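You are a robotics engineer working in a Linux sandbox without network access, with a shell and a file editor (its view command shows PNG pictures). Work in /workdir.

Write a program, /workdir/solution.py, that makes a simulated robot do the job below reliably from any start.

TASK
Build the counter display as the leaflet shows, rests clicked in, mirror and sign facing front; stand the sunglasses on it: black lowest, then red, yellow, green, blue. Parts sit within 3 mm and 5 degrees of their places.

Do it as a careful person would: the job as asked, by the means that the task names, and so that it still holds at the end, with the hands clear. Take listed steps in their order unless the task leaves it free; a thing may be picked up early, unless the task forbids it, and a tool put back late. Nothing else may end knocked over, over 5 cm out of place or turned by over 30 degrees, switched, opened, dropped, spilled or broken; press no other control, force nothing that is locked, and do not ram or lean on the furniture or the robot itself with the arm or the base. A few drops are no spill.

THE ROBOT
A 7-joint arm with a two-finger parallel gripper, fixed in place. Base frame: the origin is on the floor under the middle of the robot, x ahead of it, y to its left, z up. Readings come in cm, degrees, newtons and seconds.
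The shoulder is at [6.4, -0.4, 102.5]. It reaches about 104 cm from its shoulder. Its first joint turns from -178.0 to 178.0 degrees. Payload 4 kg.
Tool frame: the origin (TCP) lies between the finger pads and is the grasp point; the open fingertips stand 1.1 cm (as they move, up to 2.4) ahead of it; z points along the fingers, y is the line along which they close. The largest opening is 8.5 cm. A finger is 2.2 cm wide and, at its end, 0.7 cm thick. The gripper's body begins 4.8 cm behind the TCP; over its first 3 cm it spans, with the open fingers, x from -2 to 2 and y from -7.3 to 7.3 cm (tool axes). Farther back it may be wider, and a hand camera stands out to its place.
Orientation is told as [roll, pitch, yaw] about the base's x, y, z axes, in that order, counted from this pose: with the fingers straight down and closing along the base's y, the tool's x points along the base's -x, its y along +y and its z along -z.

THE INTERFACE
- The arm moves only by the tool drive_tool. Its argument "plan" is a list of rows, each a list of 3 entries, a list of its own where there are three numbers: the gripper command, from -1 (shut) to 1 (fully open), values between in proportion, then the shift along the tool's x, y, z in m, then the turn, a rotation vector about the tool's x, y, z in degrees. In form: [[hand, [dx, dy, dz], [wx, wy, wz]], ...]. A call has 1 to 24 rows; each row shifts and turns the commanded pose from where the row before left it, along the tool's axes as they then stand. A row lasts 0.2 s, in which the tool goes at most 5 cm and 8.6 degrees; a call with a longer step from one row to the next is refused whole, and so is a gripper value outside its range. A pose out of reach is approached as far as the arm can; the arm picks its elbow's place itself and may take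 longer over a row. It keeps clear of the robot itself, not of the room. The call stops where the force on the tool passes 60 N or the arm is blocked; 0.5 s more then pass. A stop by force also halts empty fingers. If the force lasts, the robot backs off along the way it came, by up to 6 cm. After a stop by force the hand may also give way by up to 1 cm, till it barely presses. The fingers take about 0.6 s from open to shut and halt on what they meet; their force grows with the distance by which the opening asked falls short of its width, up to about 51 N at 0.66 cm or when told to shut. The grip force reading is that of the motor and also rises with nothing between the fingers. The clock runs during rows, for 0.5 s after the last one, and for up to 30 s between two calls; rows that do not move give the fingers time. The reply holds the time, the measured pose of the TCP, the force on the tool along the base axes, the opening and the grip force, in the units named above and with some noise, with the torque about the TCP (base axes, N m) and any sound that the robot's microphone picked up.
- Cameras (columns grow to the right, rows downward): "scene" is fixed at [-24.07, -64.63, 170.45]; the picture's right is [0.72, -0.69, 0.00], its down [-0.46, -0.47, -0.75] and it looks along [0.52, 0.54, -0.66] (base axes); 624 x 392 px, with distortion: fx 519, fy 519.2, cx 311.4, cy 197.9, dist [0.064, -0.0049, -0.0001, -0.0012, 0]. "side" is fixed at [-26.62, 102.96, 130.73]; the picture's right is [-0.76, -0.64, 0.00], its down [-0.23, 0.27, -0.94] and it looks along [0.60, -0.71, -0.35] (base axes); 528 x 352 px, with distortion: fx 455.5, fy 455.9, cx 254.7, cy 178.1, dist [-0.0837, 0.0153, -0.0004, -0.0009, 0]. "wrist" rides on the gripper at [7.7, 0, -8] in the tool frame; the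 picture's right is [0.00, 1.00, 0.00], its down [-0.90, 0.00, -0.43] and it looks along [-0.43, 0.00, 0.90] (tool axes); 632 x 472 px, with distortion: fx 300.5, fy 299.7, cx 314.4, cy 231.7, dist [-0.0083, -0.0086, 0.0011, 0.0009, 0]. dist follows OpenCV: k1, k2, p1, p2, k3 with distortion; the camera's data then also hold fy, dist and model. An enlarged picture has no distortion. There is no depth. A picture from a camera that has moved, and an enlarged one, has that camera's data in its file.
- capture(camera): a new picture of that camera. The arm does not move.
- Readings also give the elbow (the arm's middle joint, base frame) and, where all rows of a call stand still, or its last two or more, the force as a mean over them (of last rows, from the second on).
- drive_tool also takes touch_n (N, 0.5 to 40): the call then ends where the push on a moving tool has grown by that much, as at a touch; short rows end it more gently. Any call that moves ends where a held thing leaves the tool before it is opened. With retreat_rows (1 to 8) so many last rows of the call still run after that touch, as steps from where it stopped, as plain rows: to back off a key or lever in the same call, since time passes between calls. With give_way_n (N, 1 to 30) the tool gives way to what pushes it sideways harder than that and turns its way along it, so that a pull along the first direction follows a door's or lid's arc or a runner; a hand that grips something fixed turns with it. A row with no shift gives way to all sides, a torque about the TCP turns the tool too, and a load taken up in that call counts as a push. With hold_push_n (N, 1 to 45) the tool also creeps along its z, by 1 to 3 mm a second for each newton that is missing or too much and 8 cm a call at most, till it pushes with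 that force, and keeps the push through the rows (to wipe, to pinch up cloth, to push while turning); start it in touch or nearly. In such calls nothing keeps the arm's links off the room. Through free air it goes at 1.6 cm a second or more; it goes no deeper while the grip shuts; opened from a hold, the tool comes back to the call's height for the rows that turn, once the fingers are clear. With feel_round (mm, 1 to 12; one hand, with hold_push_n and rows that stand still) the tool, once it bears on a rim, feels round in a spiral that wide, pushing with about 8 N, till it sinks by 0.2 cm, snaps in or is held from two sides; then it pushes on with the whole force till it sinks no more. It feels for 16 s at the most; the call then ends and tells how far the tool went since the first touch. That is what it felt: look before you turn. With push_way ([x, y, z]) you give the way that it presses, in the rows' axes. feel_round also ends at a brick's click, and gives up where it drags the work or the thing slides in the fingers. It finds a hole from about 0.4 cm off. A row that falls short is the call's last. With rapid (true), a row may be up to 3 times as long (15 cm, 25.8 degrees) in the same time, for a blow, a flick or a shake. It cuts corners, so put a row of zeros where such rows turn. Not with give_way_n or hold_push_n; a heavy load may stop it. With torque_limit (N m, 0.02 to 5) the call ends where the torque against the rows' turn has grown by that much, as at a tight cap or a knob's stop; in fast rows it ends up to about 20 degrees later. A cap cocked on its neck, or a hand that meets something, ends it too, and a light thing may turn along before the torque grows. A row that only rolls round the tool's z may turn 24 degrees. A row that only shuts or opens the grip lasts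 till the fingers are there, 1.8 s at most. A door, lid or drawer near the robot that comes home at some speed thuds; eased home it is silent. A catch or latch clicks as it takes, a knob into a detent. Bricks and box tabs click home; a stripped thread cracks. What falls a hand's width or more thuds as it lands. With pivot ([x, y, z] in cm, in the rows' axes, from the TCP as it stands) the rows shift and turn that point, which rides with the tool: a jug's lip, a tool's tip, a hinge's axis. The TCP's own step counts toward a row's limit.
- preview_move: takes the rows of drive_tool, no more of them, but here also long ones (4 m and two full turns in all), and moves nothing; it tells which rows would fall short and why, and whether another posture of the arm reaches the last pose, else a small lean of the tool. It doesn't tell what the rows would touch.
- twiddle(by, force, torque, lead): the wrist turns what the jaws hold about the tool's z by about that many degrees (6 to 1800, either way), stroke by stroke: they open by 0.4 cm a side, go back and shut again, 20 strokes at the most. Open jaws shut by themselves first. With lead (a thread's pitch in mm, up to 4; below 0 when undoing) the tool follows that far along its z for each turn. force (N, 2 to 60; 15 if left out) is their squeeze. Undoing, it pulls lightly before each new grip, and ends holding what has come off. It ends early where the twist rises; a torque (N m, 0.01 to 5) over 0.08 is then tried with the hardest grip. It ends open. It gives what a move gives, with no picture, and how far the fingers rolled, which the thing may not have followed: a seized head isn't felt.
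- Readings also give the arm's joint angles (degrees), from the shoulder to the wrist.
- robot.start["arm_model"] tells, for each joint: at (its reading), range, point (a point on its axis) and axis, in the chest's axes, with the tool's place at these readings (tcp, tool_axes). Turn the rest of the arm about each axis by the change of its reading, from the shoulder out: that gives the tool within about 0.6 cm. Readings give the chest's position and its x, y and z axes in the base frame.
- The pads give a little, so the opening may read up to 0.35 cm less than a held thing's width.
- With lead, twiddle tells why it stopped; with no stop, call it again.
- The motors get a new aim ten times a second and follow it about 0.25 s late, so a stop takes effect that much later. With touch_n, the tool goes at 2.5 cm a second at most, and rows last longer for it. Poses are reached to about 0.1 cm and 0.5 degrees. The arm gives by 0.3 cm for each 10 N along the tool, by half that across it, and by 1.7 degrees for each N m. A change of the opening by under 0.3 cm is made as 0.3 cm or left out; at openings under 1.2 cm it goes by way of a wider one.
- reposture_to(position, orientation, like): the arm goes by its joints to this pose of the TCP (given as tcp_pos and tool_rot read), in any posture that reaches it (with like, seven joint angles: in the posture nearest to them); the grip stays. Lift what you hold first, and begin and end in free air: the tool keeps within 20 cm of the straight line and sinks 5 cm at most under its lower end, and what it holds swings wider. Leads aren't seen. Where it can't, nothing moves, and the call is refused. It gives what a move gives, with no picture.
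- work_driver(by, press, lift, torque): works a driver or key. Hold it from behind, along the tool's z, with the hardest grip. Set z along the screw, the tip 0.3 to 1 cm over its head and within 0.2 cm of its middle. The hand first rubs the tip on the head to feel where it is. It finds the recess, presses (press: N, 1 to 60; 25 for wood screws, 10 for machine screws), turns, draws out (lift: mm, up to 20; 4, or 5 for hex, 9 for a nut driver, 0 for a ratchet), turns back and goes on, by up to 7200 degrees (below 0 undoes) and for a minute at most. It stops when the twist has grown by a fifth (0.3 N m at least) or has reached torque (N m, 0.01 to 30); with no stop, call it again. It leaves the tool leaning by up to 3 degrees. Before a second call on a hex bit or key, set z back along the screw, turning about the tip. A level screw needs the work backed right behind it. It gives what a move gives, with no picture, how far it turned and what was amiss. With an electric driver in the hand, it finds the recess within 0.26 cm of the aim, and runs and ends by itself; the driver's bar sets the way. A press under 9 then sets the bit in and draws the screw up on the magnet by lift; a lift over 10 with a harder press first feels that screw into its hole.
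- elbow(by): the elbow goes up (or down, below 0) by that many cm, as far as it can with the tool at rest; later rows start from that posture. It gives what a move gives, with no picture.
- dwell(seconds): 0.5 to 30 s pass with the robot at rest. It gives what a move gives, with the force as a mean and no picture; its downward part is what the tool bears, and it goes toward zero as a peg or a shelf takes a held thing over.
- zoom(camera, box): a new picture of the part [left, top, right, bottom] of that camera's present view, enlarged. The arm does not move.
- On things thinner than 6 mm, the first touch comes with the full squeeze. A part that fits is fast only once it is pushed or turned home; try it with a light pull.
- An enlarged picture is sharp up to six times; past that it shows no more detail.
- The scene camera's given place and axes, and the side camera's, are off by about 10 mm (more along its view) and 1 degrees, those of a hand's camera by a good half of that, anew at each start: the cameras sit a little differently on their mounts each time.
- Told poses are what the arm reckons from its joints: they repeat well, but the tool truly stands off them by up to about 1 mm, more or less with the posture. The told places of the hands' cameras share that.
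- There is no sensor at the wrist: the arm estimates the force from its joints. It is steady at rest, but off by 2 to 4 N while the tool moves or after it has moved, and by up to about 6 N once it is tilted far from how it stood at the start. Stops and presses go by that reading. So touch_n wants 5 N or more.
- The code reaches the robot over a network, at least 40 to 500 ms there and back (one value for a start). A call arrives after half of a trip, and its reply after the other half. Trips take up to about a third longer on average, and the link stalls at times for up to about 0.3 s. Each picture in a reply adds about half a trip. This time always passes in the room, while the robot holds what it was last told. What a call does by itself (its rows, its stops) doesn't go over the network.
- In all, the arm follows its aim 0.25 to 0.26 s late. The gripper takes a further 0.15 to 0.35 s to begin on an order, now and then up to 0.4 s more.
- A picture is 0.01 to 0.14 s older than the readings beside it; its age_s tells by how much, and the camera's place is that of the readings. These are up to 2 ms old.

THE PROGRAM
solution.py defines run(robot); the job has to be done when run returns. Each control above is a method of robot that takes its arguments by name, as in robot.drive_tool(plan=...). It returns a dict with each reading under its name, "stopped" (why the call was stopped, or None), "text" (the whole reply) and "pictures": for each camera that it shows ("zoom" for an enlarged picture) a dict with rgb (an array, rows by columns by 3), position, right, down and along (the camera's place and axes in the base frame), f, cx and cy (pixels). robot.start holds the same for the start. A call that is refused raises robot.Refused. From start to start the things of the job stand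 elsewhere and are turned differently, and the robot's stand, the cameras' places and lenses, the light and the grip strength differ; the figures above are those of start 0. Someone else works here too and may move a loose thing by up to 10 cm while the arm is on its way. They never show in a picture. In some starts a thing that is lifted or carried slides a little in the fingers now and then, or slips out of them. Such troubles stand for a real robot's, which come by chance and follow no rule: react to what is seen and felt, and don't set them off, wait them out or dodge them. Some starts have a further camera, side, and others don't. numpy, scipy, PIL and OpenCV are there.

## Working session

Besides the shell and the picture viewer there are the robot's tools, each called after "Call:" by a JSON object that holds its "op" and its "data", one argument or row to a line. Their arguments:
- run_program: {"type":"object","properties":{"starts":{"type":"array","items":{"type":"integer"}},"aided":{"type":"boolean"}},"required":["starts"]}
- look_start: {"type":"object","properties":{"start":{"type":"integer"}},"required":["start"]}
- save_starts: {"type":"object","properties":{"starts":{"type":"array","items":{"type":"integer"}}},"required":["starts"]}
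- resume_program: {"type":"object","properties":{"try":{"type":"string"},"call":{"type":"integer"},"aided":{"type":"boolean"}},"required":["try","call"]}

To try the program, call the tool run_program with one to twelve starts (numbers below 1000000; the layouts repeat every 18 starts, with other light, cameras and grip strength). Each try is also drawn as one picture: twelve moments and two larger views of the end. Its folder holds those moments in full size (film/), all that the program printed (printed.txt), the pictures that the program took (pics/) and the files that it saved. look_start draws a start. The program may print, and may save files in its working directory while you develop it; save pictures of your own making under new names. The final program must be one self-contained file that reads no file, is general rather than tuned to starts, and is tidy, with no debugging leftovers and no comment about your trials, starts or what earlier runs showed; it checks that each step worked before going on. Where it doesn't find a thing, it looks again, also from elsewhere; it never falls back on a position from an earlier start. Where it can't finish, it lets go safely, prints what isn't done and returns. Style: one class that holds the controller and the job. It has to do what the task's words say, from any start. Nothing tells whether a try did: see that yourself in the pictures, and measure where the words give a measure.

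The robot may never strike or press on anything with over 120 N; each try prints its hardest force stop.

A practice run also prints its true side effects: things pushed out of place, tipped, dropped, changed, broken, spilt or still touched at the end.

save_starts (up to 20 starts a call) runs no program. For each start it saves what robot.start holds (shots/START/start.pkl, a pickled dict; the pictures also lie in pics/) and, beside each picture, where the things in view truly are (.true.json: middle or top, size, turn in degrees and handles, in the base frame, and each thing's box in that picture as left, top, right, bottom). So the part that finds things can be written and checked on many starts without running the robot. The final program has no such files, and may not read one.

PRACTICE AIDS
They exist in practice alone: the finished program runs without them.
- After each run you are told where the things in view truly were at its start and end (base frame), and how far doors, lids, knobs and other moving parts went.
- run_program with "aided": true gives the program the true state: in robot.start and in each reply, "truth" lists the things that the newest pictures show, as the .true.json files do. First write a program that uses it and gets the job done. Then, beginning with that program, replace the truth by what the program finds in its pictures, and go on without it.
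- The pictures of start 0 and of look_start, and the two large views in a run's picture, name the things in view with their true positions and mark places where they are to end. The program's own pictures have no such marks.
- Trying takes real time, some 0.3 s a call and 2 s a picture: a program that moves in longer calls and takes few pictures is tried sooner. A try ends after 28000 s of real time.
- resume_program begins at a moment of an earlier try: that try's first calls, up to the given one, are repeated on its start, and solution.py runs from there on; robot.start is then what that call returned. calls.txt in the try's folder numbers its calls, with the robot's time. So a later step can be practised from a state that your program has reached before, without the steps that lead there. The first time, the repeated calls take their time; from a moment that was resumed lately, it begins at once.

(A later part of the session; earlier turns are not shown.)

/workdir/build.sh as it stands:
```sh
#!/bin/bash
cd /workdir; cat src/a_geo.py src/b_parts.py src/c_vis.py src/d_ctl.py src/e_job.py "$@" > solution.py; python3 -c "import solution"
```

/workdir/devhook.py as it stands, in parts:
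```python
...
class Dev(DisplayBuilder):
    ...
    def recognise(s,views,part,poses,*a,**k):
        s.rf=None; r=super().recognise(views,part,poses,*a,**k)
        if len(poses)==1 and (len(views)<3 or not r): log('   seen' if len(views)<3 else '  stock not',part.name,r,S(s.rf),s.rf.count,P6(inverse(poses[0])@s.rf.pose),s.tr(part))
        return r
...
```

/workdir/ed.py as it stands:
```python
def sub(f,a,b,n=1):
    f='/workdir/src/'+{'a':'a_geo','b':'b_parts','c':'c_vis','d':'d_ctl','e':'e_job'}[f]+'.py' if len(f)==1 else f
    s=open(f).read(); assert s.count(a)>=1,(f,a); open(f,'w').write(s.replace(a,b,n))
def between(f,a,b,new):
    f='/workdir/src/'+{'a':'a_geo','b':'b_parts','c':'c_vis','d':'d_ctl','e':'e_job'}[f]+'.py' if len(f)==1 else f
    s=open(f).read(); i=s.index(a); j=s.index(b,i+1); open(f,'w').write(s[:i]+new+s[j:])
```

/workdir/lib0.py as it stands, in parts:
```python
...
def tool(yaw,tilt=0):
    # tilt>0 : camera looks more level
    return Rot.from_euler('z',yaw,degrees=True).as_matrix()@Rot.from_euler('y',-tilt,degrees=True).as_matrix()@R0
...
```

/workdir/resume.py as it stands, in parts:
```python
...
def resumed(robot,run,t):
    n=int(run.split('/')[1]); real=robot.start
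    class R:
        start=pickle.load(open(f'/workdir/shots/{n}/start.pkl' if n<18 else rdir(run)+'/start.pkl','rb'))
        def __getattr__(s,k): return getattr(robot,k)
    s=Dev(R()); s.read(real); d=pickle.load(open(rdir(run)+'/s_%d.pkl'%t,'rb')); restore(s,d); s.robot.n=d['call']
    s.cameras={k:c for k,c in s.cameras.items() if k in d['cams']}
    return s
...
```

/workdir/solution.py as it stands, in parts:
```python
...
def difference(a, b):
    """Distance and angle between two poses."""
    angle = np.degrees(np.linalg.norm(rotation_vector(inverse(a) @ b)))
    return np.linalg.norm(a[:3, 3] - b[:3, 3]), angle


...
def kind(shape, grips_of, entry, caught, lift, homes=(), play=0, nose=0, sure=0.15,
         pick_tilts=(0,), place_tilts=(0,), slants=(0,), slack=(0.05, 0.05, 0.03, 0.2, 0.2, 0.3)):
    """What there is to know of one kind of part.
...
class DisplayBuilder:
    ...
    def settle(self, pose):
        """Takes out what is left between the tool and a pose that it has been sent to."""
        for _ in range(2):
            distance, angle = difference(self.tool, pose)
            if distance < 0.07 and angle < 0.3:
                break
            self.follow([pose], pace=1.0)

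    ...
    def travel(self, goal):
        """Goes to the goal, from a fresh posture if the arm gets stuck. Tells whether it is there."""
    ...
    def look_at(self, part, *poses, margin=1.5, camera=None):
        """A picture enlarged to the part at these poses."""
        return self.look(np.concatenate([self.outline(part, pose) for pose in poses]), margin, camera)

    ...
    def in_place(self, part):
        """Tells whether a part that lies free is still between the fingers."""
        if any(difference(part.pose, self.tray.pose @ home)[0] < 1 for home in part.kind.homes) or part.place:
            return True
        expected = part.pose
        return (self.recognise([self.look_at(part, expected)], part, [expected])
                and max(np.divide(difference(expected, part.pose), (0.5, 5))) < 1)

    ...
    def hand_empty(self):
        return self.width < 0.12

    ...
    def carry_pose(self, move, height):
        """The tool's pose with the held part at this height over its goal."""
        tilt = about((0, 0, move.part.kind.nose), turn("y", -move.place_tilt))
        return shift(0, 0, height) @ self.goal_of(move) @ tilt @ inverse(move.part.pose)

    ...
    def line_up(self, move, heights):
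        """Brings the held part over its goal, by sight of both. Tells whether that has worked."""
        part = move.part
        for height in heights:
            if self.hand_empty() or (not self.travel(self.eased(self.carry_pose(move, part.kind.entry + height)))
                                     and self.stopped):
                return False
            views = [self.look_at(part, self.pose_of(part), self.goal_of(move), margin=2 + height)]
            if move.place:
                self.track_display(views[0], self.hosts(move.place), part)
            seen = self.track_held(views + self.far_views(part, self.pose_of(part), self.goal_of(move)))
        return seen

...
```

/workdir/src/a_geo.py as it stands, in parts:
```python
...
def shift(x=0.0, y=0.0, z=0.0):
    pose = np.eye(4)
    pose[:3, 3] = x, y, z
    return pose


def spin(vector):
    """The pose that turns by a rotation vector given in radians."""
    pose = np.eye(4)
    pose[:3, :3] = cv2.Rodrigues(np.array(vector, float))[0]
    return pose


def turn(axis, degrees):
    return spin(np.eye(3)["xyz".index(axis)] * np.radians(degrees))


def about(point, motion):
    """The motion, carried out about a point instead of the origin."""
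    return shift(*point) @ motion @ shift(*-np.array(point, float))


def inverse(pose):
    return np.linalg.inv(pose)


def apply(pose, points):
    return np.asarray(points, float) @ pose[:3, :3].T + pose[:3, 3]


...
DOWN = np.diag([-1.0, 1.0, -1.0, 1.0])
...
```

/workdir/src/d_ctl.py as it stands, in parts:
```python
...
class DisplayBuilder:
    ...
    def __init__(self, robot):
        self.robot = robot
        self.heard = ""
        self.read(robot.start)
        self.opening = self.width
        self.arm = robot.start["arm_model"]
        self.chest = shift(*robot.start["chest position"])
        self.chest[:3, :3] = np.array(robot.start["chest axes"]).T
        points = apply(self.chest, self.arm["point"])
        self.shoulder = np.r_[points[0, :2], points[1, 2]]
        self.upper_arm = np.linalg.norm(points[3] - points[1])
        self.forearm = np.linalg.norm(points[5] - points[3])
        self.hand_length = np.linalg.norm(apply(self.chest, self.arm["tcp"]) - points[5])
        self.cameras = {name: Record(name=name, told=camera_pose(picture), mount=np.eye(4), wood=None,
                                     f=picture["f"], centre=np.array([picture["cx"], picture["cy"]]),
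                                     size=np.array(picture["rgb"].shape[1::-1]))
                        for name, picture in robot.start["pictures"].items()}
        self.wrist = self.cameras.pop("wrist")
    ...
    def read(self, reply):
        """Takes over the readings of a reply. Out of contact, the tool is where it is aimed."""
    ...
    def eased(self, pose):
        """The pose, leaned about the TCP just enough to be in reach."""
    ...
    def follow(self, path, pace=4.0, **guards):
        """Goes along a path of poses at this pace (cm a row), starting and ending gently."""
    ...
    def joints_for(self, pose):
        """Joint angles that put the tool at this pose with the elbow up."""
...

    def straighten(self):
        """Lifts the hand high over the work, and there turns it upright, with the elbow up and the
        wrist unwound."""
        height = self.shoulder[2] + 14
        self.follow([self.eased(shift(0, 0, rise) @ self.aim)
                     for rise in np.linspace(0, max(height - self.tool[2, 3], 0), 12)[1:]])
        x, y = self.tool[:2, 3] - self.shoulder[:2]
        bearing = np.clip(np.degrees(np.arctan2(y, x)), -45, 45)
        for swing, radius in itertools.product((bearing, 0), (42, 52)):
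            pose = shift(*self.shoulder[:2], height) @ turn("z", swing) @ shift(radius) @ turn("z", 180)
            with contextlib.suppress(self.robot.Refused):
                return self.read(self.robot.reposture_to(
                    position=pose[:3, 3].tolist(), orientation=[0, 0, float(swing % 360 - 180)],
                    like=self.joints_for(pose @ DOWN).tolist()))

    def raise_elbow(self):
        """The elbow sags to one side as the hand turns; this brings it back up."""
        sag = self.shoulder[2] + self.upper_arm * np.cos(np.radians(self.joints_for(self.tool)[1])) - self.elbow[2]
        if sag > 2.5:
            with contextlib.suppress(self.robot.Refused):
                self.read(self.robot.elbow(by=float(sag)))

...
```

```bash
cd /workdir && python - <<'EOT'
exec(open('ed.py').read())
between('d','    def straighten(self):','    def raise_elbow(self):','''    def swing(self, joints):
        """Takes the arm by its joints to about these angles. Tells whether it has found a way."""
        pose = self.chest
        for point, axis, change in zip(self.arm["point"], self.arm["axis"], np.radians(joints - self.arm["at"])):
            pose = pose @ about(point, spin(np.multiply(axis, change)))
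        pose = pose @ self.first_tool @ inverse(DOWN)
        angles = Rotation.from_matrix(pose[:3, :3]).as_euler("xyz", degrees=True)
        with contextlib.suppress(self.robot.Refused):
            self.read(self.robot.reposture_to(position=pose[:3, 3].tolist(), orientation=angles.tolist(),
                                              like=joints.tolist()))
            return True
        return False

    def straighten(self):
        """Lifts the hand high over the work, and there turns it upright, with the elbow up and the
        wrist unwound: at once or else in steps, by way of a posture with the hand held up."""
        height = self.shoulder[2] + 14
        self.follow([self.eased(shift(0, 0, rise) @ self.aim)
                     for rise in np.linspace(0, max(height - self.tool[2, 3], 0), 12)[1:]])
        x, y = self.tool[:2, 3] - self.shoulder[:2]
        bearing = turn("z", np.clip(np.degrees(np.arctan2(y, x)), -45, 45))
        goal = self.joints_for(shift(*self.shoulder[:2], height) @ bearing @ shift(42) @ turn("z", 180) @ DOWN)
        raised = (self.joints + goal) / 2
        raised[[1, 3, 5]] = 10, 65, 20
        if not self.swing(goal):
            for joints in np.r_[np.linspace(self.joints, raised, 4)[1:], np.linspace(raised, goal, 4)[1:]]:
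                self.swing(joints)

''')
sub('d','''        points = apply(self.chest, self.arm["point"])
''','''        self.first_tool = inverse(self.chest) @ self.tool
        points = apply(self.chest, self.arm["point"])
''')
EOT
cat ed.py; sed -n 135,175p src/d_ctl.py
cat > e1.py <<'EOT'
@guarded
def run(robot):
    s=resumed(robot,'058/78',900); s.opening=0
    sw=s.swing
    def swing(j):
        r=sw(j); print(r,j.round(),s.joints.round(),s.tool[:3,3],s.width); return r
    s.swing=swing
    s.straighten()
EOT
./build.sh devhook.py resume.py e1.py; rm -f log.txt moves.txt
```

```text
def sub(f,a,b,n=1):
    f='/workdir/src/'+{'a':'a_geo','b':'b_parts','c':'c_vis','d':'d_ctl','e':'e_job'}[f]+'.py' if len(f)==1 else f
    s=open(f).read(); assert s.count(a)>=1,(f,a); open(f,'w').write(s.replace(a,b,n))
def between(f,a,b,new):
    f='/workdir/src/'+{'a':'a_geo','b':'b_parts','c':'c_vis','d':'d_ctl','e':'e_job'}[f]+'.py' if len(f)==1 else f
    s=open(f).read(); i=s.index(a); j=s.index(b,i+1); open(f,'w').write(s[:i]+new+s[j:])
                break
            self.follow([pose], pace=1.0)

    def set_opening(self, opening):
        aim, self.opening = self.aim, opening
        if self.run_rows([aim]):
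            self.aim = aim

    def joints_for(self, pose):
        """Joint angles that put the tool at this pose with the elbow up."""
        span = pose[:3, 3] - self.hand_length * pose[:3, 2] - self.shoulder
        _, bend, roll = self.posture([pose])
        length, a, b = np.linalg.norm(span), self.upper_arm, self.forearm
        lift = np.arccos(span[2] / length) - np.arccos((a * a + length ** 2 - b * b) / (2 * a * length))
        fold = np.pi - np.arccos((a * a + b * b - length ** 2) / (2 * a * b))
        return np.array([np.degrees(np.arctan2(span[1], span[0])), np.degrees(lift), 0,
                         np.degrees(fold), 0, bend[0], np.clip(roll[0], -170, 170)])

    def twisted(self):
        """Tells whether the wrist is bent backward or far aside, or the elbow has swung out."""
        return self.joints[5] < 0 or np.abs(self.joints[[2, 4]]).max() > 80

    def swing(self, joints):
        """Takes the arm by its joints to about these angles. Tells whether it has found a way."""
        pose = self.chest
        for point, axis, change in zip(self.arm["point"], self.arm["axis"], np.radians(joints - self.arm["at"])):
            pose = pose @ about(point, spin(np.multiply(axis, change)))
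        pose = pose @ self.first_tool @ inverse(DOWN)
        angles = Rotation.from_matrix(pose[:3, :3]).as_euler("xyz", degrees=True)
        with contextlib.suppress(self.robot.Refused):
            self.read(self.robot.reposture_to(position=pose[:3, 3].tolist(), orientation=angles.tolist(),
                                              like=joints.tolist()))
            return True
        return False

    def straighten(self):
        """Lifts the hand high over the work, and there turns it upright, with the elbow up and the
        wrist unwound: at once or else in steps, by way of a posture with the hand held up."""
        height = self.shoulder[2] + 14
        self.follow([self.eased(shift(0, 0, rise) @ self.aim)
                     for rise in np.linspace(0, max(height - self.tool[2, 3], 0), 12)[1:]])
```

Call:
{"op": "resume_program", "data": {
  "try": "060_start78",
  "call": 568
}}

```text
start 78: the program ran to its end; ended at 1112 s after 8 calls; force stops 0; side effects: cd mirror is still touched; picture: runs/064_start78/film.png
truly, at the start (base frame, cm): stepped side middle [60.1, 36.2, 84.3], turned -90.0 degrees; stepped side middle [60.1, 8.8, 84.3], turned -90.0 degrees; display shelf middle [44.8, 50.5, 75.6], turned -90.0 degrees; black display sunglasses middle [63.1, -2.7, 77.3], turned -90.0 degrees; display shelf middle [50.8, 50.5, 75.6], turned -90.0 degrees; red display sunglasses middle [45.1, -2.7, 77.3], turned -90.0 degrees; display shelf middle [56.8, 50.5, 75.6], turned -90.0 degrees; yellow display sunglasses middle [69.1, -2.7, 77.3], turned -90.0 degrees; display shelf middle [62.8, 50.5, 75.6], turned -90.0 degrees; green display sunglasses middle [51.1, -2.7, 77.3], turned -90.0 degrees; display shelf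 middle [68.8, 50.5, 75.6], turned -90.0 degrees; blue display sunglasses middle [57.1, -2.7, 77.3], turned -90.0 degrees; display mirror middle [74.8, -6.0, 80.5], turned -90.0 degrees; name sign middle [74.8, 50.5, 76.7], turned -90.0 degrees; nose rest middle [45.3, -15.5, 77.6], turned -90.0 degrees; nose rest middle [51.3, -15.5, 77.6], turned -90.0 degrees
truly, at the end (base frame, cm): stepped side middle [61.2, 30.8, 84.7], turned -90.0 degrees; stepped side middle [61.2, 14.4, 84.7], turned -90.0 degrees; display shelf middle [69.9, 22.6, 90.0], turned -90.0 degrees; black display sunglasses middle [63.2, -2.7, 77.3], turned -90.0 degrees; display shelf middle [65.1, 22.6, 87.2], turned -90.0 degrees; red display sunglasses middle [45.2, -2.7, 77.3], turned -90.0 degrees; display shelf middle [50.7, 22.6, 78.8], turned -90.0 degrees; yellow display sunglasses middle [69.2, -2.7, 77.3], turned -90.0 degrees; display shelf middle [55.4, 22.6, 81.6], turned -90.0 degrees; green display sunglasses middle [51.2, -2.7, 77.3], turned -90.0 degrees; display shelf middle [60.2, 22.6, 84.4], turned -90.0 degrees; blue display sunglasses middle [57.2, -2.7, 77.3], turned -90.0 degrees; display mirror middle [71.4, 35.0, 160.8], turned -170.0 degrees; name sign middle [47.1, 22.5, 77.1], turned -90.0 degrees; nose rest middle [50.6, 22.6, 80.8], turned -90.0 degrees; nose rest middle [55.3, 22.6, 83.6], turned -90.0 degrees
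False [ 6. 15.  0. 67.  0. 98. -0.] [  -4.   55. -105.   25.  -85. -110.  175.] [ 72.25   7.36 117.16] 0.29
True [ -2.  40. -87.  38. -71. -66. 146.] [ -2.  40. -85.  37. -73. -66. 146.] [ 79.97  14.3  148.29] 0.29
True [ -1.  25. -70.  52. -57. -23. 117.] [  1.  24. -64.  51. -59. -22. 115.] [ 63.3   35.28 169.21] 0.29
False [  1.  10. -52.  65. -42.  20.  88.] [  1.  24. -64.  51. -59. -22. 115.] [ 63.3   35.28 169.21] 0.29
False [  3.  12. -35.  66. -28.  46.  58.] [  1.  24. -64.  51. -59. -22. 115.] [ 63.3   35.28 169.21] 0.29
False [  5.  13. -17.  66. -14.  72.  29.] [  1.  24. -64.  51. -59. -22. 115.] [ 63.3   35.28 169.21] 0.29
False [ 6. 15.  0. 67.  0. 98. -0.] [  1.  24. -64.  51. -59. -22. 115.] [ 63.3   35.28 169.21] 0.29
notes  real 9
```

```bash
cd /workdir && cat > e1.py <<'EOT'
@guarded
def run(robot):
    s=resumed(robot,'058/78',900); s.opening=0
    sw=s.swing; rp=s.robot.reposture_to
    def rp2(**k):
        try: return rp(**k)
        except robot.Refused as e: print('   ',e,np.round(k['position'])); raise
    s.robot.reposture_to=rp2
    def swing(j):
        r=sw(j); print(r,j.round(),s.joints.round(),s.tool[:3,3],s.width); return r
    s.swing=swing
    s.straighten()
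    q=s.joints.copy()
    for a in (-8,0,8,20):
        q[5]=a; swing(q.copy())
EOT
./build.sh devhook.py resume.py e1.py; rm -f log.txt moves.txt
```

```text
(no output)
```

Call:
{"op": "resume_program", "data": {
  "try": "060_start78",
  "call": 568
}}

```text
start 78: the program ran to its end; ended at 1117 s after 12 calls; force stops 0; side effects: cd mirror is still touched; picture: runs/065_start78/film.png
truly, at the start (base frame, cm): stepped side middle [60.1, 36.2, 84.3], turned -90.0 degrees; stepped side middle [60.1, 8.8, 84.3], turned -90.0 degrees; display shelf middle [44.8, 50.5, 75.6], turned -90.0 degrees; black display sunglasses middle [63.1, -2.7, 77.3], turned -90.0 degrees; display shelf middle [50.8, 50.5, 75.6], turned -90.0 degrees; red display sunglasses middle [45.1, -2.7, 77.3], turned -90.0 degrees; display shelf middle [56.8, 50.5, 75.6], turned -90.0 degrees; yellow display sunglasses middle [69.1, -2.7, 77.3], turned -90.0 degrees; display shelf middle [62.8, 50.5, 75.6], turned -90.0 degrees; green display sunglasses middle [51.1, -2.7, 77.3], turned -90.0 degrees; display shelf middle [68.8, 50.5, 75.6], turned -90.0 degrees; blue display sunglasses middle [57.1, -2.7, 77.3], turned -90.0 degrees; display mirror middle [74.8, -6.0, 80.5], turned -90.0 degrees; name sign middle [74.8, 50.5, 76.7], turned -90.0 degrees; nose rest middle [45.3, -15.5, 77.6], turned -90.0 degrees; nose rest middle [51.3, -15.5, 77.6], turned -90.0 degrees
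truly, at the end (base frame, cm): stepped side middle [61.2, 30.8, 84.7], turned -90.0 degrees; stepped side middle [61.2, 14.4, 84.7], turned -90.0 degrees; display shelf middle [69.9, 22.6, 90.0], turned -90.0 degrees; black display sunglasses middle [63.2, -2.7, 77.3], turned -90.0 degrees; display shelf middle [65.1, 22.6, 87.2], turned -90.0 degrees; red display sunglasses middle [45.2, -2.7, 77.3], turned -90.0 degrees; display shelf middle [50.7, 22.6, 78.8], turned -90.0 degrees; yellow display sunglasses middle [69.2, -2.7, 77.3], turned -90.0 degrees; display shelf middle [55.4, 22.6, 81.6], turned -90.0 degrees; green display sunglasses middle [51.2, -2.7, 77.3], turned -90.0 degrees; display shelf middle [60.2, 22.6, 84.4], turned -90.0 degrees; blue display sunglasses middle [57.2, -2.7, 77.3], turned -90.0 degrees; display mirror middle [55.5, 52.5, 159.2], turned -142.0 degrees; name sign middle [47.1, 22.5, 77.1], turned -90.0 degrees; nose rest middle [50.6, 22.6, 80.8], turned -90.0 degrees; nose rest middle [55.3, 22.6, 83.6], turned -90.0 degrees
    it found no way there; nothing moved [ 48.   5. 116.]
False [ 6. 15.  0. 67.  0. 98. -0.] [  -4.   55. -105.   25.  -85. -110.  175.] [ 72.25   7.36 117.16] 0.29
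True [ -2.  40. -87.  38. -71. -66. 146.] [ -2.  40. -85.  37. -73. -66. 146.] [ 79.97  14.3  148.29] 0.29
True [ -1.  25. -70.  52. -57. -23. 117.] [  1.  24. -64.  51. -59. -22. 115.] [ 63.3   35.28 169.21] 0.29
    it found no way there; nothing moved [ 44.  51. 157.]
False [  1.  10. -52.  65. -42.  20.  88.] [  1.  24. -64.  51. -59. -22. 115.] [ 63.3   35.28 169.21] 0.29
    it found no way there; nothing moved [ 52.  43. 140.]
False [  3.  12. -35.  66. -28.  46.  58.] [  1.  24. -64.  51. -59. -22. 115.] [ 63.3   35.28 169.21] 0.29
    it found no way there; nothing moved [ 55.  26. 124.]
False [  5.  13. -17.  66. -14.  72.  29.] [  1.  24. -64.  51. -59. -22. 115.] [ 63.3   35.28 169.21] 0.29
    it found no way there; nothing moved [ 48.   5. 116.]
False [ 6. 15.  0. 67.  0. 98. -0.] [  1.  24. -64.  51. -59. -22. 115.] [ 63.3   35.28 169.21] 0.29
True [  1.  24. -64.  51. -59.  -8. 115.] [  3.  22. -58.  51. -57.  -6. 109.] [ 59.11  41.23 169.16] 0.29
True [  1.  24. -64.  51. -59.   0. 115.] [  1.  24. -65.  51. -52.  -0. 109.] [ 56.01  44.24 168.72] 0.29
True [  1.  24. -64.  51. -59.   8. 115.] [  1.  24. -64.  52. -58.   8. 115.] [ 52.55  46.81 168.09] 0.29
True [  1.  24. -64.  51. -59.  20. 115.] [  1.  24. -65.  51. -56.  19. 113.] [ 47.02  49.79 166.72] 0.29
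notes  real 15
```

```bash
cd /workdir && python - <<'EOT'
exec(open('ed.py').read())
sub('d','raised[[1, 3, 5]] = 10, 65, 20','raised[[1, 3, 5]] = 15, 75, 0')
sub('d','np.linspace(self.joints, raised, 4)[1:], np.linspace(raised, goal, 4)[1:]','np.linspace(self.joints, raised, 9)[1:], np.linspace(raised, goal, 9)[1:]')
EOT
sed -i '/q=s.joints.copy/,$d' e1.py; ./build.sh devhook.py resume.py e1.py; rm -f log.txt moves.txt
```

```text
(no output)
```

Call:
{"op": "resume_program", "data": {
  "try": "060_start78",
  "call": 568
}}

```text
start 78: the program ran to its end; ended at 1126 s after 18 calls; force stops 0; side effects: cd mirror is still touched; picture: runs/066_start78/film.png
truly, at the start (base frame, cm): stepped side middle [60.1, 36.2, 84.3], turned -90.0 degrees; stepped side middle [60.1, 8.8, 84.3], turned -90.0 degrees; display shelf middle [44.8, 50.5, 75.6], turned -90.0 degrees; black display sunglasses middle [63.1, -2.7, 77.3], turned -90.0 degrees; display shelf middle [50.8, 50.5, 75.6], turned -90.0 degrees; red display sunglasses middle [45.1, -2.7, 77.3], turned -90.0 degrees; display shelf middle [56.8, 50.5, 75.6], turned -90.0 degrees; yellow display sunglasses middle [69.1, -2.7, 77.3], turned -90.0 degrees; display shelf middle [62.8, 50.5, 75.6], turned -90.0 degrees; green display sunglasses middle [51.1, -2.7, 77.3], turned -90.0 degrees; display shelf middle [68.8, 50.5, 75.6], turned -90.0 degrees; blue display sunglasses middle [57.1, -2.7, 77.3], turned -90.0 degrees; display mirror middle [74.8, -6.0, 80.5], turned -90.0 degrees; name sign middle [74.8, 50.5, 76.7], turned -90.0 degrees; nose rest middle [45.3, -15.5, 77.6], turned -90.0 degrees; nose rest middle [51.3, -15.5, 77.6], turned -90.0 degrees
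truly, at the end (base frame, cm): stepped side middle [61.2, 30.8, 84.7], turned -90.0 degrees; stepped side middle [61.2, 14.4, 84.7], turned -90.0 degrees; display shelf middle [69.9, 22.6, 90.0], turned -90.0 degrees; black display sunglasses middle [63.2, -2.7, 77.3], turned -90.0 degrees; display shelf middle [65.1, 22.6, 87.2], turned -90.0 degrees; red display sunglasses middle [45.2, -2.7, 77.3], turned -90.0 degrees; display shelf middle [50.7, 22.6, 78.8], turned -90.0 degrees; yellow display sunglasses middle [69.2, -2.7, 77.3], turned -90.0 degrees; display shelf middle [55.4, 22.6, 81.6], turned -90.0 degrees; green display sunglasses middle [51.2, -2.7, 77.3], turned -90.0 degrees; display shelf middle [60.2, 22.6, 84.4], turned -90.0 degrees; blue display sunglasses middle [57.2, -2.7, 77.3], turned -90.0 degrees; display mirror middle [36.6, 3.6, 114.1], turned 6.0 degrees; name sign middle [47.1, 22.5, 77.1], turned -90.0 degrees; nose rest middle [50.6, 22.6, 80.8], turned -90.0 degrees; nose rest middle [55.3, 22.6, 83.6], turned -90.0 degrees
    it found no way there; nothing moved [ 48.   5. 116.]
False [ 6. 15.  0. 67.  0. 98. -0.] [  -4.   55. -105.   25.  -85. -110.  175.] [ 72.25   7.36 117.16] 0.29
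True [ -3.  50. -98.  31. -80. -96. 164.] [  -3.   51. -100.   30.  -78.  -97.  165.] [ 77.2    8.37 125.68] 0.29
True [ -3.  45. -92.  37. -74. -82. 153.] [ -3.  45. -89.  38. -76. -81. 153.] [ 79.76  10.98 135.81] 0.29
True [ -2.  40. -85.  44. -69. -69. 142.] [ -2.  40. -84.  43. -70. -68. 142.] [ 79.23  15.85 146.01] 0.29
True [ -1.  35. -78.  50. -64. -55. 131.] [ -2.  34. -75.  51. -66. -53. 130.] [ 76.02  22.67 154.29] 0.29
True [ -1.  30. -72.  56. -58. -41. 121.] [ -1.  30. -72.  57. -58. -41. 120.] [ 71.08  30.54 159.07] 0.29
True [ -0.  25. -65.  62. -53. -27. 110.] [  2.  23. -60.  62. -54. -26. 108.] [ 65.25  38.34 159.71] 0.29
True [  0.  20. -59.  69. -48. -14.  99.] [  0.  20. -60.  69. -49. -14. 101.] [ 59.55  44.74 156.27] 0.29
True [  1.  15. -52.  75. -42.   0.  88.] [  2.  15. -52.  75. -46.   0.  91.] [ 54.66  48.38 149.44] 0.29
True [  2.  15. -46.  74. -37.  12.  77.] [  1.  15. -47.  74. -37.  12.  77.] [ 55.81  47.55 144.67] 0.29
True [  2.  15. -39.  73. -32.  24.  66.] [  3.  15. -38.  73. -33.  24.  67.] [ 56.9   45.4  139.11] 0.29
True [  3.  15. -33.  72. -26.  37.  55.] [  4.  15. -31.  72. -27.  37.  55.] [ 57.8   41.41 133.24] 0.29
True [  4.  15. -26.  71. -21.  49.  44.] [  5.  15. -25.  71. -21.  49.  44.] [ 58.1   35.77 127.6 ] 0.29
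True [  4.  15. -20.  70. -16.  61.  33.] [  4.  15. -20.  70. -15.  61.  33.] [ 57.42  28.66 122.77] 0.29
True [  5.  15. -13.  69. -11.  73.  22.] [  4.  15. -15.  69. -10.  73.  22.] [ 55.58  20.73 119.01] 0.29
True [ 6. 15. -7. 68. -5. 86. 11.] [ 5. 15. -7. 68. -5. 86. 11.] [ 52.33  12.47 116.82] 0.29
True [ 6. 15.  0. 67.  0. 98. -0.] [ 5. 15. -2. 67.  1. 98. -1.] [ 47.67   4.82 116.47] 0.29
notes  real 24
```

```bash
cd /workdir && grep -n "np.divide(difference" src/*.py; grep -n -A6 "^def difference" src/a_geo.py
```

```text
src/c_vis.py:401:        if all(max(np.divide(difference(pose, other), (1, 20))) > 1 for other in distinct):
src/d_ctl.py:287:        if arrived and max(np.divide(difference(self.tool, goal), (0.3, 1.0))) > 1:
src/e_job.py:563:        if max(np.divide(difference(expected, part.pose), (0.6, 5))) > 1:
src/e_job.py:582:                and max(np.divide(difference(expected, part.pose), (0.5, 5))) < 1)
66:def difference(a, b):
67-    """Distance and angle between two poses."""
68-    angle = np.degrees(np.linalg.norm(rotation_vector(inverse(a) @ b)))
69-    return np.linalg.norm(a[:3, 3] - b[:3, 3]), angle
70-
71-
72-def boxes(*spans):
```

```bash
cd /workdir && grep -n "alike" src/*.py; python - <<'EOT'
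exec(open('ed.py').read())
sub('a','''def boxes(*spans):''','''def alike(a, b, distance, angle):
    """Tells whether two poses differ by less than this."""
    return bool(np.less(difference(a, b), (distance, angle)).all())


def boxes(*spans):''')
sub('c','all(max(np.divide(difference(pose, other), (1, 20))) > 1 for other in distinct)','not any(alike(pose, other, 1, 20) for other in distinct)')
sub('d','max(np.divide(difference(self.tool, goal), (0.3, 1.0))) > 1','not alike(self.tool, goal, 0.3, 1)')
sub('d','''            distance, angle = difference(self.tool, pose)
            if distance < 0.07 and angle < 0.3:
''','''            if alike(self.tool, pose, 0.07, 0.3):
''')
sub('e','max(np.divide(difference(expected, part.pose), (0.6, 5))) > 1','not alike(expected, part.pose, 0.6, 5)')
sub('e','''        return (self.recognise([self.look_at(part, expected)], part, [expected])
                and max(np.divide(difference(expected, part.pose), (0.5, 5))) < 1)''','''        return self.recognise([self.look_at(part, expected)], part, [expected]) and alike(expected, part.pose, 0.5, 5)''')
sub('e','''            if self.hand_empty() or (not self.travel(self.eased(self.carry_pose(move, part.kind.entry + height)))
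                                     and self.stopped):
                return False
''','''            goal = self.eased(self.carry_pose(move, part.kind.entry + height))
            if self.hand_empty() or not self.travel(goal) and (self.stopped or not alike(self.tool, goal, 1.5, 6)):
                return False
''')
EOT
awk 'length>120' src/*.py; ./build.sh; python -m pyflakes solution.py 2>&1 | head; ./build.sh devhook.py; rm -f log.txt moves.txt; cat build.sh
rm -rf src_067; cp -r src src_067; rm -f runs/05[3-9]*/v*.pkl; du -sh runs
```

```text
python3.13: No module named pyflakes
#!/bin/bash
cd /workdir; cat src/a_geo.py src/b_parts.py src/c_vis.py src/d_ctl.py src/e_job.py "$@" > solution.py; python3 -c "import solution"
1.5G	runs
```

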